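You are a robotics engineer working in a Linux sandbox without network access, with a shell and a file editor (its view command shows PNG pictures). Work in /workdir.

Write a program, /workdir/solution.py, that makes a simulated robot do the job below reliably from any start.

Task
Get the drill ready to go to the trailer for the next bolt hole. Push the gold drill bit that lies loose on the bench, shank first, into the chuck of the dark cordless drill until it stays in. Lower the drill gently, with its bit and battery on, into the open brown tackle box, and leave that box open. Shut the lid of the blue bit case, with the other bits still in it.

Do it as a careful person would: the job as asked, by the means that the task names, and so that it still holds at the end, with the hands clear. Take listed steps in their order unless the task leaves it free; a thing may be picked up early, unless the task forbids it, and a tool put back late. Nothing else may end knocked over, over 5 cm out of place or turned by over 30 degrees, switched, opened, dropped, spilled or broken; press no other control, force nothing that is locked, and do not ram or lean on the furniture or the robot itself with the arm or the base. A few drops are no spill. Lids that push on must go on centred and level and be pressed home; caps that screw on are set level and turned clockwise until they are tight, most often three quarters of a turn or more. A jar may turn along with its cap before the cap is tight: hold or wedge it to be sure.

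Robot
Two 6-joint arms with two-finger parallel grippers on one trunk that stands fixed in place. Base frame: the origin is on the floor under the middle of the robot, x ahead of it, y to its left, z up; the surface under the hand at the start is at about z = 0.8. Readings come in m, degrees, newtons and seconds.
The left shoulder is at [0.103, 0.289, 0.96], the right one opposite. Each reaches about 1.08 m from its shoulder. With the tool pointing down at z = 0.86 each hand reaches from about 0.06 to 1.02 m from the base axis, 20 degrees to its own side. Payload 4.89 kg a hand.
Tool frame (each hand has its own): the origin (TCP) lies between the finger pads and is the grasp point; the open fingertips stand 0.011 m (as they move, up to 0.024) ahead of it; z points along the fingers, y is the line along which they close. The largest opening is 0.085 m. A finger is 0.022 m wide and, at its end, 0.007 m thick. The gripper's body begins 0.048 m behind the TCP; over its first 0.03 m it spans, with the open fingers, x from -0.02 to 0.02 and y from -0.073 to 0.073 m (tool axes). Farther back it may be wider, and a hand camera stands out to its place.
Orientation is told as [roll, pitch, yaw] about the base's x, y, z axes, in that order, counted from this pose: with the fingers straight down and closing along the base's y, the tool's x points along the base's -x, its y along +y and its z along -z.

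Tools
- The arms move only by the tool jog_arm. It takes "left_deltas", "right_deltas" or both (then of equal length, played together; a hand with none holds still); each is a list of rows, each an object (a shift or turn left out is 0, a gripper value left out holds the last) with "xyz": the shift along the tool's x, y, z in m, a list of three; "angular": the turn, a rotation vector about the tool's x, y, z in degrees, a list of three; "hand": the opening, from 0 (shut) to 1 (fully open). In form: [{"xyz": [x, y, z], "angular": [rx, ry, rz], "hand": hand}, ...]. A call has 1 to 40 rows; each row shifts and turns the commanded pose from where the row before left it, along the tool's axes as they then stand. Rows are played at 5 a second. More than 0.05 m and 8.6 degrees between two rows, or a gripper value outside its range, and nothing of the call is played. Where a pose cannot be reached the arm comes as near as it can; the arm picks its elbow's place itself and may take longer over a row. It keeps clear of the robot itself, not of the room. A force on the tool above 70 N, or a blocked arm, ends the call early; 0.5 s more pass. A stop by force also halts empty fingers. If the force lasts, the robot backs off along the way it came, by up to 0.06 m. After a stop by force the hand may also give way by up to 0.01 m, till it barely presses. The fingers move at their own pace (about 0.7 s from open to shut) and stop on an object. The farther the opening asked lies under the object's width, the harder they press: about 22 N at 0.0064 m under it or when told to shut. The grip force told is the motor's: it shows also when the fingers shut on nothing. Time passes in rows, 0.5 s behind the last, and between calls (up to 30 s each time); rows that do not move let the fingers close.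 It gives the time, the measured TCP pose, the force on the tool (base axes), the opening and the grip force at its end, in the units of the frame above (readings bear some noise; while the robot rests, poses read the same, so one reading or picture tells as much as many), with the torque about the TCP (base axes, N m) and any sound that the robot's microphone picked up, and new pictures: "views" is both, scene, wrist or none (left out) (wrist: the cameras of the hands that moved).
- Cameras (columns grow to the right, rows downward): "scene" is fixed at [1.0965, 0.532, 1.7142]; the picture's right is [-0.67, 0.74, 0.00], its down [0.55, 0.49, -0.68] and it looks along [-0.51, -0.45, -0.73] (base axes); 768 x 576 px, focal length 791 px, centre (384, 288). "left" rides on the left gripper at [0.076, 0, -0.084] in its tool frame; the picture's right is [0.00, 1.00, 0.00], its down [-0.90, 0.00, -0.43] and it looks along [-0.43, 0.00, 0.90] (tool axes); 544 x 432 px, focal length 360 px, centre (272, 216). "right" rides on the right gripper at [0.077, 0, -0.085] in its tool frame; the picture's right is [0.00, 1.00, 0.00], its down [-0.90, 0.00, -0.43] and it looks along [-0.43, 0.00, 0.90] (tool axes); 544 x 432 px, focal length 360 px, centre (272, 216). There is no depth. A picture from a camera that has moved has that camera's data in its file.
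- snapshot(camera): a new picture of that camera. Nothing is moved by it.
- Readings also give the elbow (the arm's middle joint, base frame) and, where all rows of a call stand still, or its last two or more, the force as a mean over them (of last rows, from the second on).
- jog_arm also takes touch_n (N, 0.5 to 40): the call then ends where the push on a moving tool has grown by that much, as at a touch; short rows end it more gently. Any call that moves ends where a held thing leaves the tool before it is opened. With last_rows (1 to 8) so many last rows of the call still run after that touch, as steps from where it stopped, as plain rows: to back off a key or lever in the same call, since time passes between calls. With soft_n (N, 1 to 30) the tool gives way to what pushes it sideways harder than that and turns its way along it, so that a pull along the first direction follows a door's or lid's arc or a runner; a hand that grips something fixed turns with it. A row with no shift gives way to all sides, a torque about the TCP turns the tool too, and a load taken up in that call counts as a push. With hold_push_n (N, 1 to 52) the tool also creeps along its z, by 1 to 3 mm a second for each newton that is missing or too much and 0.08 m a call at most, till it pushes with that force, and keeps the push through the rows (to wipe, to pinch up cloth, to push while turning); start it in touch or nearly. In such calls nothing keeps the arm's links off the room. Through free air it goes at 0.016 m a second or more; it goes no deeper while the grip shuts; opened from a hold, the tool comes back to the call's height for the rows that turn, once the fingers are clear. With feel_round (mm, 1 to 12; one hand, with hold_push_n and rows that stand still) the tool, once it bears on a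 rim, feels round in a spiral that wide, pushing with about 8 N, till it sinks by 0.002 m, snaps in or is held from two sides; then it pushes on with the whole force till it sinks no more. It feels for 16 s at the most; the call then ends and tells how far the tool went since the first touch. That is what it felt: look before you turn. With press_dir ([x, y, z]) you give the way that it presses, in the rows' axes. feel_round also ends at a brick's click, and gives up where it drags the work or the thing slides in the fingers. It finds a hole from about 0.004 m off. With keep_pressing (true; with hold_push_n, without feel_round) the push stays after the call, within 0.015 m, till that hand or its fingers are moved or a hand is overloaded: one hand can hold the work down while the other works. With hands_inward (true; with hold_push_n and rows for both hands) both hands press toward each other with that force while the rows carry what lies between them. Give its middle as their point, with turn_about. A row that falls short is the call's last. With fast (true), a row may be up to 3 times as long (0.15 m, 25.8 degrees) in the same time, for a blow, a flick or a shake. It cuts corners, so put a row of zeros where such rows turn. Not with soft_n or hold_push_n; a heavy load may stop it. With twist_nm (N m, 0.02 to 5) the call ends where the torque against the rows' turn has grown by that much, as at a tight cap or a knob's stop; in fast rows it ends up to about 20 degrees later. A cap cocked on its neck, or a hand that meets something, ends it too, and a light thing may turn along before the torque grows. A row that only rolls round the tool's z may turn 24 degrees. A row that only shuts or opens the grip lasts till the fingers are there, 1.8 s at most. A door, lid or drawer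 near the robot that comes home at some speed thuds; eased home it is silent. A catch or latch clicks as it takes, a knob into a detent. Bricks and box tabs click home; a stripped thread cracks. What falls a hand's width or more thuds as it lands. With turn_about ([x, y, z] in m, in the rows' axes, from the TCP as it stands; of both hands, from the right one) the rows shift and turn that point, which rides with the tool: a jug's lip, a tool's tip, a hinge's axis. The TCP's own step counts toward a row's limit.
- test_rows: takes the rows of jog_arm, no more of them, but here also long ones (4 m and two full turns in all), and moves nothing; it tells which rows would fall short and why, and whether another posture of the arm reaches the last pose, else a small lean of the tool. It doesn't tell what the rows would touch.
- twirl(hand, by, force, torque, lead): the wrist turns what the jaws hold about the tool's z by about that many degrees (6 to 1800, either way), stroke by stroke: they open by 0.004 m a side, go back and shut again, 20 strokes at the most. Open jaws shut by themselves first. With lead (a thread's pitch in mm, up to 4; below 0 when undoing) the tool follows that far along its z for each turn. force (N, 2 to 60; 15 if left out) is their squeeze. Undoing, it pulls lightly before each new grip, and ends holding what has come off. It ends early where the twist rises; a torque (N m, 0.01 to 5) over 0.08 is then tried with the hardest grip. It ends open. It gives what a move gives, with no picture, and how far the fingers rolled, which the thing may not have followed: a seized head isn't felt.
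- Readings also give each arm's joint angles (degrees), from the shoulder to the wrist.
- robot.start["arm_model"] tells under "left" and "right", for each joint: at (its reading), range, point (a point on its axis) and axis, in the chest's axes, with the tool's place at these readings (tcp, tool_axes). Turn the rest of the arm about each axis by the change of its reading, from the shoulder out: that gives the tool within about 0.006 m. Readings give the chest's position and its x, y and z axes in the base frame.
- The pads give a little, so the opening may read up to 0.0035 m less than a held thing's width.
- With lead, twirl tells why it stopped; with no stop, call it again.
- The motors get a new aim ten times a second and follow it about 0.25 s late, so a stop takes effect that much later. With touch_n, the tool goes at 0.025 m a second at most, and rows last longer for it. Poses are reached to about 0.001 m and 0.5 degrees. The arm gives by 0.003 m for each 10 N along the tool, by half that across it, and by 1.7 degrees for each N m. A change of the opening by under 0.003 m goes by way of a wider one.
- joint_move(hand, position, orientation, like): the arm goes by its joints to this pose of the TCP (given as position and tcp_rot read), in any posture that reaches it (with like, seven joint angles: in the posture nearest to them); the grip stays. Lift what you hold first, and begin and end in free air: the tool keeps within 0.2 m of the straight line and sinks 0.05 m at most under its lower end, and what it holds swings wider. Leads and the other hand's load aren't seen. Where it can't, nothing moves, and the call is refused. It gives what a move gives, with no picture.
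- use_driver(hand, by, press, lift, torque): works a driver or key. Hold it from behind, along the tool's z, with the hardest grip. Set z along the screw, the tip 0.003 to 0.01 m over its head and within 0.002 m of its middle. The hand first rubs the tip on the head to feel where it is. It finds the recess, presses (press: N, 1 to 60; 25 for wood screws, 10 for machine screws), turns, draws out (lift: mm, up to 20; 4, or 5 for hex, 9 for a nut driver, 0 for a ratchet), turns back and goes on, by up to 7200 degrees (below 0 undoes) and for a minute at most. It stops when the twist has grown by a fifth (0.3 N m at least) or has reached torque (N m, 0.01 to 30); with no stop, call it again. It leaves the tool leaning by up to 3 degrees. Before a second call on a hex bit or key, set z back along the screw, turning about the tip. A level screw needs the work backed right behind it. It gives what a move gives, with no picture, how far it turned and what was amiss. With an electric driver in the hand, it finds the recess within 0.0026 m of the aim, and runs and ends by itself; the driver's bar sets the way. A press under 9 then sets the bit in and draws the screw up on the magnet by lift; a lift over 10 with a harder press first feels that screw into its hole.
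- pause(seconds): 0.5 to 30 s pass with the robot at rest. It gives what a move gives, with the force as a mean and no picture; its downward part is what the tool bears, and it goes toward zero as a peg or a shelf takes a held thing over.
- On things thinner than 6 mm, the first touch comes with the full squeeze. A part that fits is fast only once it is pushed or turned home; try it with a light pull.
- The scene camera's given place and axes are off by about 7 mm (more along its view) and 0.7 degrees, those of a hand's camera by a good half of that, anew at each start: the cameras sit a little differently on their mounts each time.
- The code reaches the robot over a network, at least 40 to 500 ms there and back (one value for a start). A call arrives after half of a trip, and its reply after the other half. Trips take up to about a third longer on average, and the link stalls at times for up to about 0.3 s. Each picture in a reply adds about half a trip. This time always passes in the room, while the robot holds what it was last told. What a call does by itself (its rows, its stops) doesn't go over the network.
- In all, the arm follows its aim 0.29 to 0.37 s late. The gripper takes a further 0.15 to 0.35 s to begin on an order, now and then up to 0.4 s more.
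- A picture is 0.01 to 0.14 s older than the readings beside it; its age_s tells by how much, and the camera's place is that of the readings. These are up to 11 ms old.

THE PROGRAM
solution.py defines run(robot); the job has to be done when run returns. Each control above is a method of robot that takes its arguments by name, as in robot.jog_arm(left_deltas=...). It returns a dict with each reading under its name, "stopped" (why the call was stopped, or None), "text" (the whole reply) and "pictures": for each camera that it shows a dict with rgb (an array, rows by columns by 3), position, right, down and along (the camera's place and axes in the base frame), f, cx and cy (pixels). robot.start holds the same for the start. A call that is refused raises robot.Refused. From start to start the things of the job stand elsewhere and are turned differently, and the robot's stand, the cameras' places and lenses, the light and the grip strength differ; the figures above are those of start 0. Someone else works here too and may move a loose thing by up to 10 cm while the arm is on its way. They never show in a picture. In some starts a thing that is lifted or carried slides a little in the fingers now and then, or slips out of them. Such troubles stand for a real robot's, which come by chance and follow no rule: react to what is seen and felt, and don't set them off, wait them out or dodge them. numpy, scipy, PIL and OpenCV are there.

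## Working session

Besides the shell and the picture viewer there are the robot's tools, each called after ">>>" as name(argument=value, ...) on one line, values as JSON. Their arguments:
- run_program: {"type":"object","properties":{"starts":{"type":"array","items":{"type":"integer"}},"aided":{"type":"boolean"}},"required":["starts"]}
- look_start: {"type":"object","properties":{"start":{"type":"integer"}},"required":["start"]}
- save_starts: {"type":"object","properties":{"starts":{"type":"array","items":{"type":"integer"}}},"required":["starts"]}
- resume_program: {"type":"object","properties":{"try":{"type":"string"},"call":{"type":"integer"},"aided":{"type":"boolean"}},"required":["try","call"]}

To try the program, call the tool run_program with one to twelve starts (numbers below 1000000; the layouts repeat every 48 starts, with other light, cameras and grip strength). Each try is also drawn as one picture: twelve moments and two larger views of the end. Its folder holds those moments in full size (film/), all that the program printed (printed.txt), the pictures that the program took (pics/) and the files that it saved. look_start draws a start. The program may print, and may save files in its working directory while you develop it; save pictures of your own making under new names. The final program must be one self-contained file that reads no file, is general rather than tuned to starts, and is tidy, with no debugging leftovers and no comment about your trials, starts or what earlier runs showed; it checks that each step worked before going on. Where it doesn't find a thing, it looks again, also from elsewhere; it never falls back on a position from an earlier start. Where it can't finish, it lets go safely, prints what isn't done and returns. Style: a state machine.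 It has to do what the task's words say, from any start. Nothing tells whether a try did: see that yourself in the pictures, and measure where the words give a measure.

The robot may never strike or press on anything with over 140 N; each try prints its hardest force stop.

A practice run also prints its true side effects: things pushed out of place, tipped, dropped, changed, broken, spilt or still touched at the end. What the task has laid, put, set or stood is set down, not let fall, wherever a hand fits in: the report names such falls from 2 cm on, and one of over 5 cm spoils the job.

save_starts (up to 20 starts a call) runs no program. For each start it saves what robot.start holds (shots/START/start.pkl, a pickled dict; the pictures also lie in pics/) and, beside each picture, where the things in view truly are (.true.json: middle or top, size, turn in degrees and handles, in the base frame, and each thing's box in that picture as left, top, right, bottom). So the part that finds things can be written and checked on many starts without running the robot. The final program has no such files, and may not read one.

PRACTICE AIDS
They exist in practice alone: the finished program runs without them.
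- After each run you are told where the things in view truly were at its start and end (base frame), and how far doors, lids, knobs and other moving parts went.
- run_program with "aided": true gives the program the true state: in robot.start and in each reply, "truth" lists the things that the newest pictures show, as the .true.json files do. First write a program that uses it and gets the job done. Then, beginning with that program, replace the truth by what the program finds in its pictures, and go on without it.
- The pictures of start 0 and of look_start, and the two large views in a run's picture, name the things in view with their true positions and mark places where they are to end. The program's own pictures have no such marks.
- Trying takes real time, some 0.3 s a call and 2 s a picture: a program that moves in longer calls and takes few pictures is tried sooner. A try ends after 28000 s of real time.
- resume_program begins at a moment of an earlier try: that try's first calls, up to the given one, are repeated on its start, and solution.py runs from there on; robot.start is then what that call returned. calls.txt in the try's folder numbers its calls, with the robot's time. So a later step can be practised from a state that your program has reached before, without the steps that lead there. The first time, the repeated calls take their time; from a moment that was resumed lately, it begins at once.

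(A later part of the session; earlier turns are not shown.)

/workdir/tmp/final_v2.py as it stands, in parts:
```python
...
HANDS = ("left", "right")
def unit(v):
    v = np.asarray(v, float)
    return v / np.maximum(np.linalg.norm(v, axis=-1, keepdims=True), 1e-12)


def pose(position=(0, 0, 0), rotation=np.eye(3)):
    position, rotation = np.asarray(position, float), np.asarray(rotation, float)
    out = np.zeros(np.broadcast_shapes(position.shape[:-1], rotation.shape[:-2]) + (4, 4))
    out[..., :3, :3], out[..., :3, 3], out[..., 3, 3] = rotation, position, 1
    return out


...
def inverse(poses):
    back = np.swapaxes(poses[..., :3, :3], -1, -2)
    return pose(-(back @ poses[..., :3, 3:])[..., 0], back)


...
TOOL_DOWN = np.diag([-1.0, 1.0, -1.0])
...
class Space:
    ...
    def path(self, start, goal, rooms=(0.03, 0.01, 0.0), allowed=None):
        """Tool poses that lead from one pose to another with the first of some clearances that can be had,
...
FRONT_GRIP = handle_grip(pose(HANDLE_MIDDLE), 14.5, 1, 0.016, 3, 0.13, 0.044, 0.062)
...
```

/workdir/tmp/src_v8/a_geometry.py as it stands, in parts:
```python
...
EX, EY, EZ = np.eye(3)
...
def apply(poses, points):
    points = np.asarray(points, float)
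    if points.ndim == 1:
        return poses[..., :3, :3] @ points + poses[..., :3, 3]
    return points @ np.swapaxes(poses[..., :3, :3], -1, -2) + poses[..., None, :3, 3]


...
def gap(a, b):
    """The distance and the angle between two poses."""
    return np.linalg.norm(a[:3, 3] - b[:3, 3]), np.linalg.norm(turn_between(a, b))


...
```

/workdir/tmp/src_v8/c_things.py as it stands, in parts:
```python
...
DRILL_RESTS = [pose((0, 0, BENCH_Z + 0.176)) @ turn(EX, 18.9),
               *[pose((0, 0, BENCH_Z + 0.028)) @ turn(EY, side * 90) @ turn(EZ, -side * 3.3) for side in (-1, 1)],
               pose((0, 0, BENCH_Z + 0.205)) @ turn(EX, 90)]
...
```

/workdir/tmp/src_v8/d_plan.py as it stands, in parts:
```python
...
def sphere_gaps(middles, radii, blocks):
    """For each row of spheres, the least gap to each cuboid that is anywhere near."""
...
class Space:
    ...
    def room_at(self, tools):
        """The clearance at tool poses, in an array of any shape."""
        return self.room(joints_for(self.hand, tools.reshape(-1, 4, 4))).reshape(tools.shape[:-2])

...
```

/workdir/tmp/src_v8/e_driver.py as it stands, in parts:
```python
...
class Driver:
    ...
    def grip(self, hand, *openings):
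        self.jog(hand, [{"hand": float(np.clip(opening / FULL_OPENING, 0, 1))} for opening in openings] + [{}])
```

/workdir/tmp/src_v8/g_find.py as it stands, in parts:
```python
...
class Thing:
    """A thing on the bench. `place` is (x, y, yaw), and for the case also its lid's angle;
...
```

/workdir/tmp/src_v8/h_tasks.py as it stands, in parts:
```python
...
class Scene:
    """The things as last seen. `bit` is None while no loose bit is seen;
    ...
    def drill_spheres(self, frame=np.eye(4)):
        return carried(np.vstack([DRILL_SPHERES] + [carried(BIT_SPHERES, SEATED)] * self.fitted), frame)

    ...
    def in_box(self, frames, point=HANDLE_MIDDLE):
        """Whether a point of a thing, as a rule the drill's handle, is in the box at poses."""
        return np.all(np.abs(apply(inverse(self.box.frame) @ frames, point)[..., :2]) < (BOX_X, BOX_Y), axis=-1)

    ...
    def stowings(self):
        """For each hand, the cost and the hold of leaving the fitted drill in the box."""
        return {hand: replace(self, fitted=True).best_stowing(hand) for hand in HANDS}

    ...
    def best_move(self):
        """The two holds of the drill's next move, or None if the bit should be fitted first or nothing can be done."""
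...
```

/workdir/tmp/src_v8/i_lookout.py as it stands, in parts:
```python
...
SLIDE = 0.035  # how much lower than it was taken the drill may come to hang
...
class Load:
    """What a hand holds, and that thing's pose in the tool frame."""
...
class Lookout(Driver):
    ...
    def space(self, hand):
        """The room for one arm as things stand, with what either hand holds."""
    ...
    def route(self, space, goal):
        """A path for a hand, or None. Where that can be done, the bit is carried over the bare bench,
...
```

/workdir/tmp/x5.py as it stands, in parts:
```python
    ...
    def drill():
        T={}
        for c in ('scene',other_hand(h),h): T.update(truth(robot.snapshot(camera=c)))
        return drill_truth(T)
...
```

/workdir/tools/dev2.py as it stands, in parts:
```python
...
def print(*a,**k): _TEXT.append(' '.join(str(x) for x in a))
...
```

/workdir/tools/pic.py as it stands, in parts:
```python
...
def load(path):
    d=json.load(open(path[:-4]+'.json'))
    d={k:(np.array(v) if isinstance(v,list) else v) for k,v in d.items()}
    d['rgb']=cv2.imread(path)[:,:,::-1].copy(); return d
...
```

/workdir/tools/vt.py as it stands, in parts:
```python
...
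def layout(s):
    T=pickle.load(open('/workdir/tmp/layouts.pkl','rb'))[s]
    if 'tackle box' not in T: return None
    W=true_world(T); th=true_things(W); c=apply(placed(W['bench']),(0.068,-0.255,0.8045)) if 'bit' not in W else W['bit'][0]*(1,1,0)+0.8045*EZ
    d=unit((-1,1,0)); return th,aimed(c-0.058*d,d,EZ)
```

```bash
cd /workdir; grep -A2 "take_drill\|carry_drill" runs/056_start372911/log.txt | grep -v "stop\|touch_n\|^--"| cut -c1-220; echo; grep -A2 "take_drill\|carry_drill" runs/056_start418521/log.txt | grep -v "stop\|touch_n\|^--"| cut -c1-220; cat > tmp/p17.py <<'E'
import pickle,sys,numpy as np
sys.path.insert(0,'/workdir/tmp')
exec(open('/workdir/tmp/final_v2.py').read())
np.set_printoptions(precision=1,suppress=True,linewidth=200)
def show(F): return '%s %s'%(np.round(F[:3,3]*1000,1),np.round(Rotation.from_matrix(F[:3,:3]).as_rotvec(degrees=True),1))
def drill_truth(T):
    c=T['drill chuck']; a=unit(c['axis']); m=np.array(c['pivot']); b=np.array(T['drill battery']['centre'])
    y=m-b; y=unit(y-a*(y@a)); return pose(m,np.column_stack([np.cross(y,a),y,a]))
L=pickle.load(open(sys.argv[1]+'/log.pkl','rb')); a,b=int(sys.argv[2]),int(sys.argv[3]); h=sys.argv[4]
for e in L:
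    if e['kind']=='call' and a<=e['n']<=b and h+'_position' in e['r']:
        r=e['r']; T={t['name']:t for t in r.get('truth') or []}
        tool=pose(r[h+'_position'],Rotation.from_euler('xyz',r[h+'_tcp_rot'],degrees=True).as_matrix()@TOOL_DOWN)
        if 'drill chuck' in T and 'drill battery' in T:
            D=drill_truth(T); G=inverse(D)@tool
            print(e['n'],'rot',np.array(r[h+'_tcp_rot']),'tcp in drill',(G[:3,3]-FRONT_GRIP.tool[:3,3])*1000,'turn',Rotation.from_matrix(G[:3,:3]@FRONT_GRIP.tool[:3,:3].T).as_rotvec(degrees=True),'g in drill',D[2,:3]*-10,'chuck',T['drill chuck']['now'])
        else: print(e['n'],list(T)[:5])
E
python3 tmp/p17.py runs/056_start372911 139 170 right;  python3 tmp/p17.py runs/056_start418521 314 343 right
```

```text
[125] t=304 take_drill
      box [-0.6   1.36] -0.1 | case [-1.39 -0.32] lid 112.7/112.0 | drill0 [ 0.4  3.7 -0.7] [ 0.1  0.1 -0.1] | sup 0.60 0.92 0.93 0.86 cpu 2
[144] t=354 carry_drill
      box [-0.6   1.36] -0.1 | case [-1.39 -0.32] lid 112.7/112.0 | drill0 [ 3.6  9.4 20.5] [5.7 1.3 0.2] | sup 0.60 0.92 0.93 0.86 cpu 5
[156] t=399 set_drill_down

[33] t=80 take_drill
      box [-1.36  1.22] -0.4 | case [-1.94  0.27] lid 112.7/112.0 | drill0 [-1.2  2.9 -1.2] [ 0.2 -0.1  0.3] | bit [ 0.79 -0.59 -0.5 ] | sup 0.69 0.84 0.95 0.89 0.98 cpu 1
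[50] t=126 carry_drill
      box [-1.36  1.22] -0.4 | case [-1.94  0.27] lid 112.7/112.0 | drill0 [-0.1  2.4 -0.8] [ 0.5 -0.1  0.1] | bit [ 0.79 -0.59 -0.5 ] | sup 0.69 0.84 0.95 0.89 0.98 cpu 0
[55] t=136 set_drill_down
[150] t=345 take_drill
      box [-0.45  0.7 ] -0.4 | case [-1.72  0.4 ] lid 112.7/112.0 | drill0 [-0.7  1.3  0.2] [ 0.3 -0.1  0. ] | bit [ 1.06 -0.66 -0.5 ] | sup 0.69 0.84 0.95 0.87 1.00 cpu 1
[169] t=402 carry_drill
      box [-0.45  0.7 ] -0.4 | case [-1.72  0.4 ] lid 112.7/112.0 | drill0 [-1.2  2.6 -0.6] [ 0.5 -0.   0.1] | bit [ 1.06 -0.66 -0.5 ] | sup 0.69 0.84 0.95 0.87 1.00 cpu 0
[174] t=410 set_drill_down
[300] t=667 take_drill
      box [-0.19  0.1 ] -0.4 | case [-1.66  0.66] lid 112.7/112.0 | drill0 [-1.1  3.1  0.2] [0.4 0.1 0.6] | sup 0.69 0.84 0.95 0.88 cpu 2
[318] t=707 carry_drill
      box [-0.19  0.1 ] -0.4 | case [-1.66  0.66] lid 112.7/112.0 | drill0 [2.3 9.  6.9] [1.2 1.5 0.3] | sup 0.69 0.84 0.95 0.88 cpu 8
[329] t=747 set_drill_down
139 rot [  0.1  -4.3 -52.5] tcp in drill [ 1.   1.7 -0.6] turn [-0.2  0.1  0.2] g in drill [ 0.  -3.3 -9.5] chuck -0.2
140 rot [  0.2  -4.3 -52.4] tcp in drill [ 0.2  2.4 -1.1] turn [ 0.2 -0.1 -0.3] g in drill [ 0.  -3.2 -9.5] chuck -0.2
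141 rot [ -0.3  -4.3 -52.4] tcp in drill [ 0.3  3.2 -0.7] turn [ 0.1  0.2 -0.1] g in drill [-0.1 -3.2 -9.5] chuck -0.2
142 rot [ -0.1  -3.8 -52.4] tcp in drill [ 0.3  2.4 -1. ] turn [ 0.   0.  -0.1] g in drill [-0.  -3.1 -9.5] chuck -0.2
143 rot [ -0.1  -3.8 -52.4] tcp in drill [ 0.3  2.3 -1. ] turn [ 0.   0.  -0.1] g in drill [-0.  -3.1 -9.5] chuck -0.2
145 rot [ -0.1  -3.8 -52.4] tcp in drill [ 0.3  2.2 -1. ] turn [ 0.   0.  -0.1] g in drill [-0.  -3.1 -9.5] chuck -0.2
146 rot [ -1.6  -6.6 -27.7] tcp in drill [-0.2  3.  -1. ] turn [ 0.3  0.1 -0.3] g in drill [-0.3 -3.6 -9.3] chuck -0.2
147 rot [-12.8  -5.4  32.5] tcp in drill [ 0.5  3.1 -0.5] turn [ 0.1 -0.  -0.5] g in drill [-2.2 -3.3 -9.2] chuck -0.2
148 rot [-16.5 -20.3  36.4] tcp in drill [ 0.3  2.5 -0.4] turn [-0.1 -0.  -0.2] g in drill [-2.7 -5.6 -7.8] chuck -0.2
149 rot [  5.9 -50.4 -10. ] tcp in drill [0.2 7.3 2. ] turn [-0.   1.2 -0.1] g in drill [ 0.6 -9.1 -4.2] chuck 0.2
150 rot [ 14.1 -54.4 -20.2] tcp in drill [ 0.4 15.4  6.1] turn [ 3.4  1.1 -0.1] g in drill [ 1.3 -9.1 -4. ] chuck 0.2
151 rot [ -4.7 -30.2  21.9] tcp in drill [ 0.8 19.9  9.1] turn [ 5.6  1.2 -0. ] g in drill [-0.9 -6.3 -7.7] chuck 0.3
152 rot [-0.6 -4.5 74.7] tcp in drill [ 0.7 20.5  9.5] turn [5.9 1.2 0.1] g in drill [-0.3 -2.3 -9.7] chuck 0.3
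153 rot [ 5.5 -3.5 90.1] tcp in drill [ 0.5 20.3 10. ] turn [5.8 1.4 0.1] g in drill [ 0.7 -2.1 -9.7] chuck 0.3
154 rot [ 5.5 -3.5 90.1] tcp in drill [ 0.6 20.1  9. ] turn [5.8 1.4 0.1] g in drill [ 0.7 -2.1 -9.7] chuck 0.3
157 rot [ 7.4 -3.9 89.9] tcp in drill [ 0.4 20.4  9.4] turn [5.7 1.6 0.1] g in drill [ 1.  -2.2 -9.7] chuck 0.3
158 rot [ 7.2 -4.4 95.5] tcp in drill [ 0.3 20.3  9.6] turn [5.6 1.5 0. ] g in drill [ 1.  -2.3 -9.7] chuck 0.2
159 rot [ 7.2 -4.4 95.5] tcp in drill [ 0.  19.7  9.9] turn [5.6 1.5 0.1] g in drill [ 1.  -2.3 -9.7] chuck 0.3
160 rot [ 6.9 -4.7 95. ] tcp in drill [ 0.3 19.2 14.9] turn [ 4.7  1.1 -0.5] g in drill [ 1.  -2.5 -9.6] chuck 0.3
161 rot [ 6.9 -5.  95. ] tcp in drill [ 0.4 19.7 14.2] turn [ 5.   1.1 -0.5] g in drill [ 1.  -2.5 -9.6] chuck 0.3
162 rot [ 7.  -5.3 95.1] tcp in drill [ 0.3 19.6 14.4] turn [ 4.7  1.3 -0.1] g in drill [ 1.  -2.6 -9.6] chuck 0.3
163 rot [ 7.  -5.3 95.1] tcp in drill [ 0.2 19.7 14.3] turn [ 4.7  1.3 -0.1] g in drill [ 1.  -2.6 -9.6] chuck 0.3
164 rot [ 7.  -5.7 95.2] tcp in drill [ 0.4 20.3 14.6] turn [ 5.1  1.3 -0. ] g in drill [ 1.  -2.6 -9.6] chuck 0.3
165 rot [ 6.9 -5.8 95.1] tcp in drill [ 0.1 19.4 15.2] turn [ 4.7  1.3 -0.1] g in drill [ 1.  -2.7 -9.6] chuck 0.3
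166 rot [ 6.8 -6.  95.1] tcp in drill [ 0.  20.3 14.5] turn [ 4.9  1.2 -0.1] g in drill [ 1.  -2.7 -9.6] chuck 0.3
167 rot [ 6.7 -5.4 95.1] tcp in drill [ 4.6 15.9 22.6] turn [ 1.2  6.4 -1.5] g in drill [ 0.  -3.2 -9.5] chuck 2.9
168 rot [ 7.6 -3.7 95.5] tcp in drill [ 4.6 15.7 72.6] turn [-0.5  7.4 -1.4] g in drill [ 0.  -3.2 -9.5] chuck 3.0
169 rot [ 7.1 -4.3 95. ] tcp in drill [  4.6  17.3 139.2] turn [ 0.1  6.8 -1.7] g in drill [ 0.  -3.2 -9.5] chuck 3.0
170 rot [ 7.1 -4.3 95.5] tcp in drill [  4.8  19.1 199. ] turn [ 0.1  6.9 -1.3] g in drill [ 0.  -3.2 -9.5] chuck 3.0
314 rot [ 0.3 -4.5 54.8] tcp in drill [ 0.3  2.7 -0.9] turn [0.3 0.6 0.2] g in drill [-0.  -3.2 -9.5] chuck 0.0
315 rot [ 0.  -4.3 54.8] tcp in drill [-0.3  3.  -0.4] turn [0.1 0.3 0.2] g in drill [-0.  -3.2 -9.5] chuck 0.0
316 rot [ 0.  -4.5 54.3] tcp in drill [ 0.1  4.1 -0.9] turn [0.3 0.1 0.4] g in drill [-0.  -3.2 -9.5] chuck 0.0
317 rot [ 0.  -4.5 54.3] tcp in drill [ 0.1  4.1 -0.8] turn [0.3 0.1 0.4] g in drill [-0.  -3.2 -9.5] chuck 0.0
319 rot [-9.4 -3.7 81.6] tcp in drill [-0.3  2.6  0.1] turn [-0.3  0.4  0.1] g in drill [-1.7 -3.1 -9.3] chuck 0.0
320 rot [-17.7 -30.5  84.5] tcp in drill [0.9 4.9 3. ] turn [-1.   1.3  0. ] g in drill [-2.8 -7.1 -6.5] chuck 0.2
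321 rot [-35.6 -55.2 100.4] tcp in drill [0.4 5.5 2.7] turn [-0.9  1.5  0. ] g in drill [-3.4 -9.1 -2.2] chuck 0.2
322 rot [-34.7 -69.   93.9] tcp in drill [0.4 6.  2.2] turn [-1.   1.3 -0.1] g in drill [-2.1 -9.8 -0.3] chuck 0.2
323 rot [-21.5 -53.2  71.3] tcp in drill [-0.   6.   2.2] turn [-0.8  1.7  0.3] g in drill [-2.2 -9.2 -3.2] chuck 0.3
324 rot [-15.9 -34.5  58.1] tcp in drill [-0.1 10.5  4.4] turn [1.  1.9 0.2] g in drill [-2.4 -7.4 -6.3] chuck 0.7
325 rot [-1.8 -2.8 81.9] tcp in drill [0.4 9.8 4.1] turn [1.  1.7 0.2] g in drill [-0.6 -2.8 -9.6] chuck 0.7
326 rot [ 9.4 -2.9 93.9] tcp in drill [ 0.5 10.2  4.1] turn [1.1 1.6 0.1] g in drill [ 1.4 -2.8 -9.5] chuck 0.7
327 rot [ 9.4 -3.  93.9] tcp in drill [ 0.5 10.2  4.1] turn [1.2 1.6 0.1] g in drill [ 1.4 -2.8 -9.5] chuck 0.7
330 rot [ 9.1 -3.1 97. ] tcp in drill [ 0.3 10.   3.9] turn [0.9 1.6 0.1] g in drill [ 1.3 -2.8 -9.5] chuck 0.7
331 rot [ 9.4 -3.7 98.4] tcp in drill [ 0.9 11.9  9. ] turn [1.2 1.2 0.1] g in drill [ 1.4 -2.9 -9.5] chuck 0.5
332 rot [ 9.4 -4.  99.9] tcp in drill [-0.  11.2  8.8] turn [ 1.3  1.7 -0.1] g in drill [ 1.4 -2.9 -9.5] chuck 0.5
333 rot [ 9.2 -3.7 99.4] tcp in drill [ 0.9 12.6  8.4] turn [1.6 1.2 0. ] g in drill [ 1.4 -2.8 -9.5] chuck 0.5
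334 rot [  8.2  -4.7 102.9] tcp in drill [ 0.1 12.   8.1] turn [1.6 1.4 0. ] g in drill [ 1.2 -3.  -9.5] chuck 0.4
335 rot [  7.9  -4.7 103. ] tcp in drill [ 0.5 12.8  7.8] turn [ 1.6  1.1 -0.2] g in drill [ 1.2 -3.  -9.5] chuck 0.4
336 rot [  7.7  -4.8 103. ] tcp in drill [-0.1 12.1  8.4] turn [1.2 1.6 0. ] g in drill [ 1.1 -3.1 -9.5] chuck 0.4
337 rot [  7.7  -4.7 103. ] tcp in drill [-0.1 11.3  8.6] turn [1.1 1.6 0.1] g in drill [ 1.1 -3.1 -9.5] chuck 0.4
338 rot [  7.4  -4.8 103. ] tcp in drill [ 0.1 12.   8.4] turn [ 1.2  1.3 -0.2] g in drill [ 1.1 -3.1 -9.5] chuck 0.4
339 rot [  7.6  -5.2 103.1] tcp in drill [ 7.6 14.  12. ] turn [ 1.2  7.5 -2. ] g in drill [-0.  -3.2 -9.5] chuck 13.1
340 rot [  9.3  -3.7 103. ] tcp in drill [ 5.2  9.2 44.9] turn [-0.3  9.1 -2.7] g in drill [-0.  -3.2 -9.5] chuck 13.2
341 rot [  9.1  -4.1 103. ] tcp in drill [ 7.6 13.5 98.4] turn [ 0.1  8.9 -2.6] g in drill [-0.  -3.2 -9.5] chuck 13.2
342 rot [  8.9  -4.6 103. ] tcp in drill [  5.9  15.  150.3] turn [ 0.6  8.7 -2.5] g in drill [-0.  -3.2 -9.5] chuck 13.2
343 rot [  8.9  -4.6 103. ] tcp in drill [  6.5  15.6 200. ] turn [ 0.6  8.7 -2.5] g in drill [-0.  -3.2 -9.5] chuck 13.2
```

```bash
cd /workdir; cat src/d_plan.py; sed -n 1,150p src/g_find.py
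```

```text
# ======================================================================================
# Planning: clearance among cuboids, and paths through joint space.
# ======================================================================================

STAND = [block((-0.13, -0.56, 0.70), (0.17, 0.56, 0.80)), block((-0.13, -0.04, 0.8), (-0.05, 0.04, 2.0))]
JOINT_SWEEP = np.array([1.0, 1.0, 0.8, 0.5, 0.4, 0.2])


def arm_blocks(hand, tool):
    """An arm at rest as cuboids; the last of them holds its fingers."""
    links = forward(hand, joints_for(hand, tool[None]))[1][0]
    ends = np.cumsum([0] + [count for *_, count in LINKS])
    blocks = [rod(links[a], links[b - 1], LINK_RADII[a]) for a, b in zip(ends[:-1], ends[1:])]
    return blocks + [block((-0.056, -0.045, -0.16), (0.04, 0.045, -0.075), tool),
                     block((0.04, -0.025, -0.13), (0.107, 0.025, -0.075), tool),
                     block((-0.021, -0.075, -0.11), (0.021, 0.075, -0.048), tool),
                     block((-0.021, -0.075, -0.048), (0.021, 0.075, 0.025), tool)]


def sphere_gaps(middles, radii, blocks):
    """For each row of spheres, the least gap to each cuboid that is anywhere near."""
    low, high = middles.min(axis=(0, 1)), middles.max(axis=(0, 1))
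    middles, gaps = middles.astype(np.float32), [np.ones(len(middles))]
    for frame, half, rounding in blocks:
        axes = frame[:3, :3]
        if np.all(np.abs(((low + high) / 2 - frame[:3, 3]) @ axes) < half + (high - low) / 2 @ np.abs(axes) + 0.11):
            over = np.abs((middles - frame[:3, 3].astype(np.float32)) @ axes.astype(np.float32))
            over -= (half - rounding).astype(np.float32)
            inside = np.minimum(np.maximum(np.maximum(over[..., 0], over[..., 1]), over[..., 2]), 0)
            np.maximum(over, 0, out=over)
            distance = np.sqrt(np.einsum("...i,...i", over, over)) + inside
            gaps.append((distance - radii).min(axis=1) - rounding)
    return np.column_stack(gaps)


class Space:
    """One arm among obstacles. `load` is what it holds, as spheres in the tool frame;
    `touched` are obstacles that the fingers and the load, but nothing else, may meet;
    `mishaps` are tool poses where something went wrong, and count as tight places, then as closed ones."""

    def __init__(self, hand, blocks, opening, load=(), touched=(), mishaps=()):
        self.hand, self.blocks, self.touched = hand, list(blocks) + STAND, list(touched)
        self.low, self.high = JOINT_LOW[hand], JOINT_HIGH[hand]
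        self.mishaps = joints_for(hand, np.reshape(mishaps, (-1, 4, 4)))
        self.spheres = hand_spheres(opening)
        self.bulky = np.nonzero(self.spheres[:, 2] < -0.03)[0]
        self.outer = np.arange(0, len(self.spheres), 5)
        self.load = np.arange(len(self.spheres), len(self.spheres) + len(load))
        self.spheres = np.vstack([self.spheres, *load])

    def gaps(self, joints):
        """For rows of joint angles: the gaps beyond the margins to the obstacles, to the arm itself
        and to the joints' limits; -1 where out of range."""
        slack = np.column_stack([0.0015 * np.minimum(joints - self.low, self.high - joints),
                                 0.5 * (wrist_reach(joints) - 0.06)])
        valid = np.all(slack >= 0, axis=1)
        if not valid.any():
            return np.full((len(joints), 1), -1.0)
        tools, links = forward(self.hand, joints[valid])
        spots, radii = apply(tools, self.spheres[:, :3]), self.spheres[:, 3]
        pairs = ((self.outer, slice(0, 24, 2), 0.020), (self.load, slice(0, 32), 0.030),
                 (self.load, slice(32, 35), 0.012))
        own = [(np.linalg.norm(spots[:, part, None] - links[:, None, reach], axis=-1)
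                - radii[part, None] - LINK_RADII[reach]).min(axis=(1, 2), initial=1) - margin
               for part, reach, margin in pairs]
        repeats = np.all(np.abs(joints[valid, None] - self.mishaps) * JOINT_SWEEP < 6, axis=2).sum(axis=1)
        gaps = np.column_stack([sphere_gaps(links[:, 3:], LINK_RADII[3:] + ARM_MARGIN, self.blocks + self.touched),
                                sphere_gaps(spots, radii, self.blocks),
                                sphere_gaps(spots[:, self.bulky], radii[self.bulky], self.touched),
                                *own, slack[valid], 0.08 * 0.25 ** repeats - 0.002])
        out = np.full((len(joints), gaps.shape[1]), -1.0)
        out[valid] = gaps
        return out

    def room(self, joints):
        return np.concatenate([self.gaps(joints[k:k + 400]).min(axis=1) for k in range(0, len(joints), 400)] or [[]])

    def room_at(self, tools):
        """The clearance at tool poses, in an array of any shape."""
        return self.room(joints_for(self.hand, tools.reshape(-1, 4, 4))).reshape(tools.shape[:-2])

    def escape(self, start, way, distance):
        """Tool poses that lead from a pose along a direction, swerving and tilting to keep some
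        room, and the least room that they leave; they end early where none is left."""
        aside = np.vstack([np.zeros(3), *[k * aimed(EZ, way, np.array([1, 0.1, 0]))[:3, :2].T for k in (1, -1)]])
        shifts = pose(0.01 * unit(way) + 0.004 * aside)[:, None]
        tilts = np.array([np.eye(4)] + [turn(axis, k) for axis in np.eye(3) for k in (1.8, -1.8)])
        effort = np.add.outer(np.arange(5) > 0, 1.5 * (np.arange(7) > 0)).ravel() * 4e-6
        track, least = [start], float(self.room_at(start))
        while len(track) <= distance / 0.01 and least >= 0:
            options = (shifts @ track[-1] @ tilts).reshape(-1, 4, 4)
            gaps = self.gaps(joints_for(self.hand, options))
            best = np.argmin((np.maximum(0.018 - gaps, 0) ** 2 + np.maximum(0.004 - gaps, 0) * 0.05).sum(axis=1) + effort)
            track.append(options[best])
            least = min(least, gaps[best].min())
        return np.array(track), least

    def path(self, start, goal, rooms=(0.03, 0.01, 0.0), allowed=None):
        """Tool poses that lead from one pose to another with the first of some clearances that can be had,
        or None. `allowed` tells for tool poses whether they may be passed."""
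        ends = joints_for(self.hand, np.array([start, goal]))
        ends[0] = np.clip(ends[0], self.low, self.high)
        at_ends = self.room(ends)
        if np.isnan(ends).any() or at_ends[1] < 0:
            return None
        for room in rooms:
            def free(a, b):
                joints = self.between(a, b)
                away = np.abs((joints[:, None] - ends) * JOINT_SWEEP).max(axis=2)
                clear = self.room(joints) >= np.minimum(room, (at_ends - 0.002 + 0.0012 * away).min(axis=1))
                return clear if allowed is None else clear & allowed(forward(self.hand, joints)[0])
            corners = self.search(ends, free)
            if corners is not None:
                joints = np.vstack([self.between(a, b) for a, b in zip(corners[:-1], corners[1:])])
                return forward(self.hand, joints)[0]
        return None

    @staticmethod
    def between(a, b):
        count = int(np.abs((b - a) * JOINT_SWEEP).max() / 1.0) + 1
        return np.linspace(a, b, count + 1)[1:]

    def search(self, ends, free):
        """Grows a tree from either end until they join, then cuts the corners."""
        if free(*ends).all():
            return ends
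        random = np.random.default_rng(0)
        low = np.maximum(self.low, ends.min(axis=0) - (30, 45, 35, 35, 35, 40))
        high = np.minimum(self.high, ends.max(axis=0) + (30, 10, 30, 35, 35, 40))
        trees = [[[ends[0]]], [[ends[1]]]]

        def grow(tree, target):
            branch = min(tree, key=lambda b: np.abs((b[-1] - target) * JOINT_SWEEP).sum())
            clear = free(branch[-1], target)
            reached = len(clear) if clear.all() else int(np.argmin(clear)) - 2
            if reached > 0:
                tree.append(branch + [self.between(branch[-1], target)[reached - 1]])
            return reached > 0, clear.all()

        for attempt in range(300):
            one, other = trees[attempt % 2], trees[1 - attempt % 2]
            if grow(one, random.uniform(low, high))[0] and grow(other, one[-1][-1])[1]:
                corners = trees[0][-1] + trees[1][-1][-2::-1]
                break
        else:
            return None
        for _ in range(40):
            if len(corners) > 2:
                i, j = np.sort(random.choice(len(corners) - 1, 2, replace=False))
                a, b = (corners[k] + random.uniform() * (corners[k + 1] - corners[k]) for k in (i, j))
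                if free(a, b).all():
                    corners = corners[:i + 1] + [a, b] + corners[j + 1:]
        return corners


# ======================================================================================
# Finding things: a coarse search by colour among voxels, then a fit of outlines to edges.
# ======================================================================================

WORK_CORNER, WORK_SIZE = np.array([0.10, -0.60]), np.array([1.15, 1.25])
PLACE_STEPS = np.array([0.001, 0.001, 0.3, 0.5])


@dataclass(frozen=True)
class Thing:
    """A thing on the bench. `place` is (x, y, yaw), and for the case also its lid's angle;
    `rest` tells how it lies; `support` is the share of its outline that was seen."""

    kind: str
    place: tuple
    rest: int = 0
    support: float = 0.0

    @property
    def frame(self):
        return placed(self.place[:3]) @ RESTS.get(self.kind, [np.eye(4)])[self.rest]

    @property
    def hulls(self):
        own = case_hulls(self.place[3]) if self.kind == "case" else HULLS[self.kind]
        frame = self.frame
        return [apply(frame, hull) for hull in own]

    @property
    def blocks(self):
        return moved(case_blocks(self.place[3]) if self.kind == "case" else BLOCKS[self.kind], self.frame)


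RESTS = {"drill": DRILL_RESTS, "bit": BIT_RESTS}
HULLS = {"wood": BOARD_HULLS, "box": BOX_HULLS, "drill": DRILL_HULLS, "bit": [BIT_HULL]}
BLOCKS = {"wood": BENCH_BLOCKS, "box": BOX_BLOCKS, "drill": DRILL_BLOCKS + [DRILL_HANDLE], "bit": [BIT_BLOCK]}
FORMS = {"wood": [Thing("wood", (0, 0, 0))], "box": [Thing("box", (0, 0, 0))],
         "case": [Thing("case", (0, 0, 0, angle)) for angle in (112, 60, 0)],
         "drill": [Thing("drill", (0, 0, 0), rest) for rest in range(len(DRILL_RESTS))]}


def depth_in(hulls, points):
    """About how far points lie inside the union of hulls; below zero outside."""
    planes = [ConvexHull(hull).equations for hull in hulls]
    return np.max([-(points @ p[:, :3].T + p[:, 3]).max(axis=-1) for p in planes], axis=0)


def evidence(view, kind):
    """For each pixel, how much its colour speaks for and against a thing. Other things, which
    may stand in front of it, count for little."""
    shares, shown = view.shares, 1 - view.hidden
    bare = shares["floor"] + shares["bench"]
    return shares[kind] * shown, (bare + 0.3 * (1 - bare - shares[kind])) * shown


def working_end(wood, cell, size):
    """The cells of the floor plan that lie on the end of the bench where the work is done."""
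    cells = np.pad(WORK_CORNER + cell * np.indices(size).T, ((0, 0), (0, 0), (0, 1)))
    return np.all(np.abs(apply(inverse(wood.frame), cells)[..., :2] - (0.25, -0.45)) < (0.40, 0.45), axis=-1)


def candidates(kind, views, wood, cell=0.01):
    """The places, best first, where a thing's shape is best filled with its colour in all views;
    once the bench is known, only those on its working end."""
    size = tuple(np.round(WORK_SIZE / cell).astype(int).tolist())
    top = max(hull[:, 2].max() for hull in FORMS[kind][0].hulls)
    levels = BENCH_Z + 0.01 + (top - BENCH_Z) * np.array([0, 0.1, 0.22, 0.36, 0.55, 0.8])
    volume = np.zeros((len(levels), 2) + size[::-1], np.float32)
    for view in views:
        images = [cv2.GaussianBlur(image * (view.descent > 0.1), (0, 0), 2) for image in evidence(view, kind)]
        for layer, z in zip(volume, levels):
            if view.frame[2, 3] > z + 0.03:
                layer += view.from_above(images, (*WORK_CORNER, z), cell, size)[0]
    volume = (volume[:, 0] + 0.03) / (volume[:, 0] + 2 * volume[:, 1] + 0.3)
    volume *= 1 if wood is None else working_end(wood, cell, size)
    found = []
    for form in FORMS[kind]:
        reach = int(min(0.5, max(np.linalg.norm(hull[:, :2], axis=1).max() for hull in form.hulls)) / cell) + 5
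        x, y = np.meshgrid(*[cell * np.arange(-reach, reach + 1)] * 2)
        depth = np.array([depth_in(form.hulls, np.dstack([x, y, np.full_like(x, z)])) for z in levels])
        within = np.hypot(x, y) < cell * reach
        inside, around = within & (depth > -0.005), within & (depth < -0.012) & (depth > -0.04)
        kernels = (inside / inside.sum() - around / around.sum()).astype(np.float32)
        for yaw in np.arange(-180, 180, 7.5) if wood else np.arange(-90, 90, 3.0):
            spin = cv2.getRotationMatrix2D((reach, reach), -yaw, 1)
            scores = sum(cv2.filter2D(layer, -1, cv2.warpAffine(kernel, spin, x.shape), borderType=cv2.BORDER_CONSTANT)
                         for layer, kernel in zip(volume, kernels) if kernel.any())
            _, score, _, at = cv2.minMaxLoc(scores)
            found.append((score, replace(form, place=(*WORK_CORNER + cell * np.array(at), yaw, *form.place[3:]))))
    distinct = []
    for _, thing in sorted(found, key=lambda pair: -pair[0]):
        if not any(thing.rest == other.rest and thing.place[3:] == other.place[3:]
                   and np.all(np.less(gap(thing.frame, other.frame), (0.08, 25))) for other in distinct):
            distinct.append(thing)
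    return distinct


def on_edges(points, ends, shares):
    """The spots that lie given shares of the way between pairs of numbered points."""
    return points[ends[:, 0]] * (1 - shares) + points[ends[:, 1]] * shares


def outline(view, hulls, others, spacing=5):
    """Even points on the visible outline of hulls: for each, the two corners that it lies between
    (numbered through all hulls), its share of the way, and its outward normal in the picture."""
    points = np.vstack(hulls)
    pixels, ahead = view.project(points), apply(inverse(view.frame), points)[:, 2] > 0.03
    ends, shares, first = [np.zeros((0, 2), int)], [np.zeros(0)], 0
    for hull in hulls:
        own = first + np.nonzero(ahead[first:first + len(hull)])[0]
        ring = own[cv2.convexHull(pixels[own].astype(np.float32), returnPoints=False)[:, 0]] if len(own) > 2 else []
        for a, b in zip(ring, np.roll(ring, -1)):
            count = min(200, int(np.linalg.norm(pixels[a] - pixels[b]) / spacing + 0.6))
            ends.append(np.tile((a, b), (count, 1)))
            shares.append((np.arange(count) + 0.5) / max(count, 1))
        first += len(hull)
    ends, shares = np.vstack(ends), np.concatenate(shares)[:, None]
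    spots = on_edges(points, ends, shares)
    at = view.project(spots)
    normals = unit(pixels[ends[:, 1]] - pixels[ends[:, 0]])[:, ::-1] * (1, -1)
    keep = view.shows(at, 5) & (sample(view.mask(hulls), at + 2.5 * normals) == 0)
    keep &= sample(cv2.dilate(view.hidden, np.ones((7, 7), np.uint8)), at) == 0
    keep[keep] = ~blocked(view.frame[:3, 3], spots[keep], others)
    return ends[keep], shares[keep], at[keep], normals[keep]


def blocked(eye, points, hulls):
    """Whether a hull stands between the eye and each point."""
    out = np.zeros(len(points), bool)
    for hull in hulls:
        planes = ConvexHull(hull).equations
        height, rate = planes[:, :3] @ eye + planes[:, 3], (points - eye) @ planes[:, :3].T + 1e-12
        enters = np.where(rate < 0, -height / rate, 0).max(axis=1, initial=0)
        out |= enters < np.where(rate > 0, -height / rate, 0.98).min(axis=1, initial=0.98)
    return out


def edges(view, share, pixels, normals, reach):
    """Along each normal, how far off a sharp edge with more of a surface inside than outside lies,
    and how plain it is, from 0 to 1."""
    steps = np.arange(-reach - 3, reach + 3.1, 0.5)
    spots = pixels[:, None] + steps[:, None] * normals[:, None]
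    tint = np.stack([sample(view.tint[..., k], spots) for k in range(3)], axis=-1) * (1, 3, 3)
    sharp = np.linalg.norm(tint[:, 7:-5] - tint[:, 5:-7], axis=-1)
    own = sample(share, spots)
    drop = (own[:, :-12] + own[:, 2:-10] - own[:, 10:-2] - own[:, 12:]) / 2
    strength = sharp * np.maximum(drop + 0.1 * own[:, :-12], 0)
    nearness = 1 - 0.5 * (steps[6:-6] / reach) ** 2
    return peak_of(strength * nearness, steps[6:-6]), np.minimum(strength.max(axis=1) / 0.03, 1)
```

```bash
cd /workdir; cat tmp/p15.py; cat tools/mk.sh; cat > tmp/p18.py <<'E'
import pickle,sys,numpy as np,glob
exec(open('/workdir/tmp/final_v2.py').read())
np.set_printoptions(precision=1,suppress=True,linewidth=200)
def drill_truth(T):
    c=T['drill chuck']; a=unit(c['axis']); m=np.array(c['pivot']); b=np.array(T['drill battery']['centre'])
    y=m-b; y=unit(y-a*(y@a)); return pose(m,np.column_stack([np.cross(y,a),y,a]))
A=[];B=[]
for run in glob.glob('/workdir/runs/056*'):
  for e in pickle.load(open(run+'/log.pkl','rb')):
    if e['kind']!='call': continue
    r=e['r']; T={t['name']:t for t in r.get('truth') or []}
    for h in HANDS:
        if h+'_position' in r and 0.03<r[h+'_gripper_width']<0.05 and r[h+'_ft_force'][2]<-12 and 'drill chuck' in T and 'drill battery' in T and not r['stopped']:
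            D=drill_truth(T); f=np.array([0,0,-12.9]); K=-np.cross(np.eye(3),f).T*-1
            # tq = (R c + t - p) x f
            M=np.array([np.cross(D[:3,k],f) for k in range(3)]).T
            A.append(M); B.append(np.array(r[h+'_torque'])-np.cross(D[:3,3]-r[h+'_position'],f))
A=np.vstack(A);B=np.concatenate(B); c,*_=np.linalg.lstsq(A,B,rcond=None); print(len(B)//3,c*1000,np.std((A@c-B).reshape(-1,3),axis=0)*1000)
E
python3 tmp/p18.py; python3 - <<'E'
import pickle
for e in pickle.load(open('/workdir/runs/056_start372911/log.pkl','rb')):
    if e['kind']=='call' and e['n']==143: print(e['r'].keys()); print(e['r']['text'])
E
```

```text
exec(open('/workdir/tools/vt.py').read())
exec(open('/workdir/src/i_lookout.py').read())
import time
class F(Lookout):
    def __init__(s): pass
    def tool(s,h): return s.T[h]
for s in ([int(a) for a in sys.argv[1:]] or range(48)):
    L=layout(s)
    if L is None: continue
    th,bit=L; c=apply(bit,0.058*EZ); S=Scene(bit=Thing('bit',(c[0],c[1],135.)),**th); out=[]
    for k in range(7):
        m=S.best_move()
        if m:
            take,leave=m; inside=S.in_box(leave.drill.frame)
            sp=S.space(take.hand,take.grip.width,skip=['drill'],load=S.drill_spheres(inverse(take.grip.tool)))
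            f=F(); f.T={take.hand:take.loaded[-1]}; f.scene=S; f.load=Load(take.hand,'drill',inverse(take.grip.tool))
            p=sp.path(take.loaded[-1],leave.loaded[-1]); t=time.process_time(); q=f.route(sp,leave.loaded[-1]); t=time.process_time()-t
            ld=S.drill_spheres(inverse(take.grip.tool)); ob=S.box.blocks+S.case.blocks+S.wood.blocks
            low=lambda p:1000*sphere_gaps(apply(pose(-0.03*EZ)@p,ld[:,:3]),ld[:,3],ob).min()
            if inside or low(p)<5 or t>2: out.append('%s n %d>%d low %.0f>%.0f room %.0f>%.0f %.0fs'%('BOX' if inside else 'b',len(p),len(q),low(p),low(q),1000*np.median(sp.room_at(p)),1000*np.median(sp.room_at(q)),t))
            S=replace(S,drill=leave.drill)
            if inside: break
        elif not S.fitted and S.drill.rest==0: S=replace(S,bit=None,fitted=True)
        else: out.append('STUCK'); break
    print(s,' | '.join(out),flush=True)
#!/bin/bash
# "mk.sh dev" builds the program with the logging harness, "mk.sh" the plain one
cd /workdir
python - "$1" <<'PY'
import glob,sys,re,ast
src='\n\n'.join(open(f).read().rstrip('\n')+'\n' for f in sorted(glob.glob('src/[a-z]_*.py')))
if sys.argv[1]=='dev':
    job=src[src.index('class Job('):]
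    names=[n for n in re.findall(r'    def (\w+)\(self\):',job) if re.search(r'self\.%s\b(?!\()'%n,job)]
    src+='\nSTATES=%r\n'%names+open('tools/dev2.py').read()
ast.parse(src); open('solution.py','w').write(src)
PY
44 [   0.2 -102.9  -71.2] [20.8 21.2 25.1]
dict_keys(['stopped', 'text', 'time_s', 'left_position', 'left_tcp_rot', 'left_ft_force', 'left_mean force', 'left_torque', 'left_gripper_width', 'left_grip_force', 'left_joint angles', 'left_elbow', 'right_position', 'right_tcp_rot', 'right_ft_force', 'right_mean force', 'right_torque', 'right_gripper_width', 'right_grip_force', 'right_joint angles', 'right_elbow', 'chest position', 'chest axes', 'truth'])
time_s: 354.3
left_position: [0.302, 0.4409, 1.38]
left_tcp_rot: [-0.4, -18.1, -42.0]
left_ft_force: [-0.5, -0.9, 0.5]
left_mean force: [0.02, 0.06, 0.11]
left_torque: [0.01, -0.01, 0.0]
left_gripper_width: 0.0852
left_grip_force: 0.0
left_joint angles: [-63.0, -30.0, 0.0, 72.0, 36.7, 72.7, -105.9]
left_elbow: [-0.0311, 0.2255, 1.3277]
right_position: [0.5809, 0.13, 0.9083]
right_tcp_rot: [-0.1, -3.8, -52.4]
right_ft_force: [0.5, -0.1, -13.5]
right_mean force: [-0.13, -0.1, -13.05]
right_torque: [-0.08, -0.07, -0.01]
right_gripper_width: 0.0431
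right_grip_force: 42.5
right_joint angles: [37.6, 41.0, 0.0, 68.4, 109.4, 93.8, 90.0]
right_elbow: [0.2779, -0.2434, 1.2819]
chest position: [0.0001, 0.0002, 0.96]
chest axes: [[1.0, 0.0, -0.0003], [0.0, 1.0, -0.0001], [0.0003, 0.0001, 1.0]]
```

```bash
cd /workdir; cat > tmp/p19.py <<'E'
exec(open('/workdir/tools/vt.py').read())
exec(open('/workdir/src/i_lookout.py').read())
import time
class F(Lookout):
    def __init__(s): pass
    def tool(s,h): return s.T[h]
OUT={}
for s in ([int(a) for a in sys.argv[1:]] or range(48)):
    L=layout(s)
    if L is None: continue
    th,bit=L; c=apply(bit,0.058*EZ); S=Scene(bit=Thing('bit',(c[0],c[1],135.)),**th); out=[]
    for k in range(7):
        m=S.best_move()
        if m:
            take,leave=m; inside=S.in_box(leave.drill.frame)
            if inside:
                sp=S.space(take.hand,take.grip.width,skip=['drill'],load=S.drill_spheres(inverse(take.grip.tool)))
                f=F(); f.T={take.hand:take.loaded[-1]}; f.scene=S; f.load=Load(take.hand,'drill',inverse(take.grip.tool))
                q=f.route(sp,leave.loaded[-1])
                up=(inverse(DRILL_RESTS[0])[:3,:3]@EZ); ups=(q@inverse(take.grip.tool))[:,:3,:3]@up
                tilt=np.degrees(np.arccos(ups[:,2])); ln=np.linalg.norm(np.diff(q[:,:3,3],axis=0),axis=1).sum()
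                rows=sum(max(np.divide(gap(a,b),(0.024,4.5))) for a,b in zip(q,q[1:]))
                gaps=[]
                for dy in (0,-0.02,0.02):
                    ld=S.drill_spheres(inverse(take.grip.tool)@pose(dy*EY))
                    gaps.append(1000*sphere_gaps(apply(leave.loaded,ld[:,:3]),ld[:,3],S.box.blocks).min())
                out.append('%s len %.2f t %.0f tilt %.0f end %.0f zmax %.2f gaps %s'%(take.hand,ln,rows/5,tilt.max(),tilt[-1],q[:,2,3].max(),np.round(gaps)))
                OUT[s]=(S,take,leave)
            S=replace(S,drill=leave.drill)
            if inside: break
        elif not S.fitted and S.drill.rest==0: S=replace(S,bit=None,fitted=True)
        else: out.append('STUCK'); break
    print(s,' | '.join(out),flush=True)
import pickle; pickle.dump(OUT,open('/workdir/tmp/stowings.pkl','wb'))
E
time python3 tmp/p19.py
```

```text
1 left len 0.49 t 7 tilt 8 end 2 zmax 1.12 gaps [16.  6.  4.]
2 right len 0.59 t 5 tilt 10 end 0 zmax 1.14 gaps [16.  4.  3.]
3 right len 1.27 t 12 tilt 38 end 2 zmax 1.52 gaps [17.  5.  4.]
4 left len 0.53 t 4 tilt 32 end 31 zmax 1.12 gaps [12.  1. -2.]
5 right len 1.61 t 13 tilt 62 end 8 zmax 1.62 gaps [  7. -11. -10.]
6 right len 1.29 t 11 tilt 63 end 0 zmax 1.54 gaps [16.  6.  4.]
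7 right len 1.12 t 9 tilt 49 end 0 zmax 1.43 gaps [16.  6.  4.]
8 right len 0.76 t 6 tilt 15 end 0 zmax 1.20 gaps [16.  6.  4.]
9 right len 1.16 t 12 tilt 38 end 9 zmax 1.48 gaps [16.  7. -1.]
10 right len 0.49 t 9 tilt 7 end 0 zmax 1.09 gaps [16.  6.  2.]
11 right len 1.47 t 13 tilt 58 end 0 zmax 1.59 gaps [16.  6.  4.]
12 right len 1.36 t 12 tilt 52 end 4 zmax 1.51 gaps [16.  6.  4.]
13 right len 1.54 t 16 tilt 57 end 3 zmax 1.49 gaps [  7.  -9. -10.]
15 right len 1.13 t 9 tilt 20 end 11 zmax 1.40 gaps [ 9. -7. -6.]
16 right len 1.63 t 14 tilt 42 end 0 zmax 1.55 gaps [16.  6.  4.]
18 right len 1.83 t 16 tilt 74 end 0 zmax 1.71 gaps [16.  6.  4.]
19 right len 1.37 t 12 tilt 43 end 7 zmax 1.49 gaps [16.  9.  2.]
20 right len 0.89 t 10 tilt 41 end 0 zmax 1.39 gaps [16.  6.  4.]
21 right len 0.38 t 6 tilt 5 end 4 zmax 1.08 gaps [16.  3.  4.]
22 right len 0.61 t 5 tilt 4 end 0 zmax 1.10 gaps [16.  6.  2.]
23 right len 0.44 t 4 tilt 27 end 24 zmax 1.12 gaps [10. -5. -3.]
24 right len 0.57 t 5 tilt 9 end 0 zmax 1.11 gaps [16.  6.  4.]
25 right len 0.54 t 4 tilt 23 end 23 zmax 1.14 gaps [ 9. -7. -9.]
26 right len 1.37 t 12 tilt 71 end 0 zmax 1.61 gaps [16.  6.  4.]
27 right len 1.04 t 9 tilt 27 end 2 zmax 1.41 gaps [16.  6.  4.]
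28 right len 1.09 t 9 tilt 27 end 0 zmax 1.43 gaps [16.  6.  4.]
29 right len 0.76 t 6 tilt 19 end 5 zmax 1.12 gaps [16.  1.  4.]
30 right len 0.80 t 7 tilt 41 end 11 zmax 1.31 gaps [17.  6.  1.]
32 left len 0.84 t 8 tilt 15 end 0 zmax 1.12 gaps [16.  4.  3.]
33 right len 1.20 t 10 tilt 48 end 25 zmax 1.44 gaps [ 6. -5. -6.]
34 right len 0.57 t 5 tilt 15 end 10 zmax 1.11 gaps [ 9. -4. -9.]
35 left len 0.58 t 7 tilt 30 end 30 zmax 1.15 gaps [11.  1. -2.]
36 right len 0.61 t 5 tilt 8 end 0 zmax 1.09 gaps [16.  5.  3.]
37 right len 0.55 t 5 tilt 10 end 10 zmax 1.12 gaps [ 9. -4. -9.]
38 right len 0.52 t 5 tilt 15 end 0 zmax 1.18 gaps [16.  5.  3.]
39 right len 1.12 t 9 tilt 35 end 0 zmax 1.39 gaps [16.  6.  4.]
40 right len 0.61 t 7 tilt 24 end 4 zmax 1.24 gaps [18.  6.  4.]
41 right len 0.58 t 5 tilt 12 end 5 zmax 1.18 gaps [17.  1.  4.]
Still running in the background as job /tmp/bash_jobs.1000/bd690f2e95fa (pid 12612).
```

```bash
cd /workdir; sleep 100; cat /tmp/bash_jobs.1000/bd690f2e95fa/stdout | tail -8; cat > tmp/p20.py <<'E'
exec(open('/workdir/tools/vt.py').read())
exec(open('/workdir/src/i_lookout.py').read())
import time,pickle
OUT=pickle.load(open('/workdir/tmp/stowings.pkl','rb'))
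for s in (5,6,11,13,18,26,33,16):
    S,take,leave=OUT[s]
    sp=S.space(take.hand,take.grip.width,skip=['drill'],load=S.drill_spheres(inverse(take.grip.tool)))
    a,b=take.loaded[-1],leave.loaded[-1]; out=[]
    margin=lambda tools:np.minimum(sp.room_at(pose(-SLIDE*EZ)@tools),0.018); wanted=margin(np.array([a,b])).min()-0.008
    for lim in (180,45,35):
        t=time.process_time()
        q=sp.path(a,b,(0.03,0.01),lambda tools:(margin(tools)>wanted)&(-tools[:,2,2]>np.cos(np.radians(lim))))
        t=time.process_time()-t
        if q is None: out.append('none %.0fs'%t); continue
        tilt=np.degrees(np.arccos(-q[:,2,2])); ln=np.linalg.norm(np.diff(q[:,:3,3],axis=0),axis=1).sum()
        out.append('len %.2f tilt %.0f z %.2f room %.0f cpu %.0f'%(ln,tilt.max(),q[:,2,3].max(),1000*np.percentile(sp.room_at(q),25),t))
    print(s,' | '.join(out),flush=True)
E
python3 tmp/p20.py
```

```text
40 right len 0.61 t 7 tilt 24 end 4 zmax 1.24 gaps [18.  6.  4.]
41 right len 0.58 t 5 tilt 12 end 5 zmax 1.18 gaps [17.  1.  4.]
42 left len 0.63 t 7 tilt 22 end 19 zmax 1.15 gaps [15.  2.  1.]
43 right len 1.11 t 10 tilt 48 end 5 zmax 1.48 gaps [16.  6.  4.]
44 right len 1.12 t 11 tilt 48 end 2 zmax 1.45 gaps [16.  6.  4.]
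45 left len 0.54 t 5 tilt 11 end 8 zmax 1.12 gaps [14.  3.  2.]
46 right len 0.58 t 6 tilt 7 end 0 zmax 1.12 gaps [16.  6.  4.]
47 right len 1.38 t 14 tilt 53 end 6 zmax 1.54 gaps [16.  9.  0.]
5 len 1.61 tilt 66 z 1.62 room 31 cpu 4 | len 1.22 tilt 38 z 1.40 room 31 cpu 4 | len 1.49 tilt 25 z 1.53 room 31 cpu 6
6 len 1.29 tilt 67 z 1.54 room 34 cpu 2 | len 1.08 tilt 37 z 1.43 room 36 cpu 4 | len 1.09 tilt 33 z 1.41 room 34 cpu 4
11 len 1.47 tilt 61 z 1.59 room 32 cpu 2 | len 1.21 tilt 37 z 1.46 room 33 cpu 2 | len 1.18 tilt 25 z 1.41 room 33 cpu 3
13 len 1.54 tilt 61 z 1.49 room 33 cpu 4 | len 1.36 tilt 31 z 1.38 room 33 cpu 5 | len 1.34 tilt 25 z 1.39 room 33 cpu 5
18 len 1.83 tilt 77 z 1.71 room 32 cpu 2 | len 1.13 tilt 40 z 1.46 room 33 cpu 4 | len 0.86 tilt 31 z 1.14 room 34 cpu 6
26 len 1.37 tilt 74 z 1.61 room 32 cpu 2 | len 1.35 tilt 36 z 1.43 room 36 cpu 3 | len 1.20 tilt 23 z 1.39 room 33 cpu 4
33 len 1.20 tilt 52 z 1.44 room 30 cpu 1 | len 0.98 tilt 43 z 1.38 room 31 cpu 4 | len 1.90 tilt 32 z 1.55 room 33 cpu 6
16 len 1.63 tilt 47 z 1.55 room 33 cpu 3 | len 0.91 tilt 31 z 1.29 room 31 cpu 2 | len 0.80 tilt 15 z 1.20 room 30 cpu 2
```

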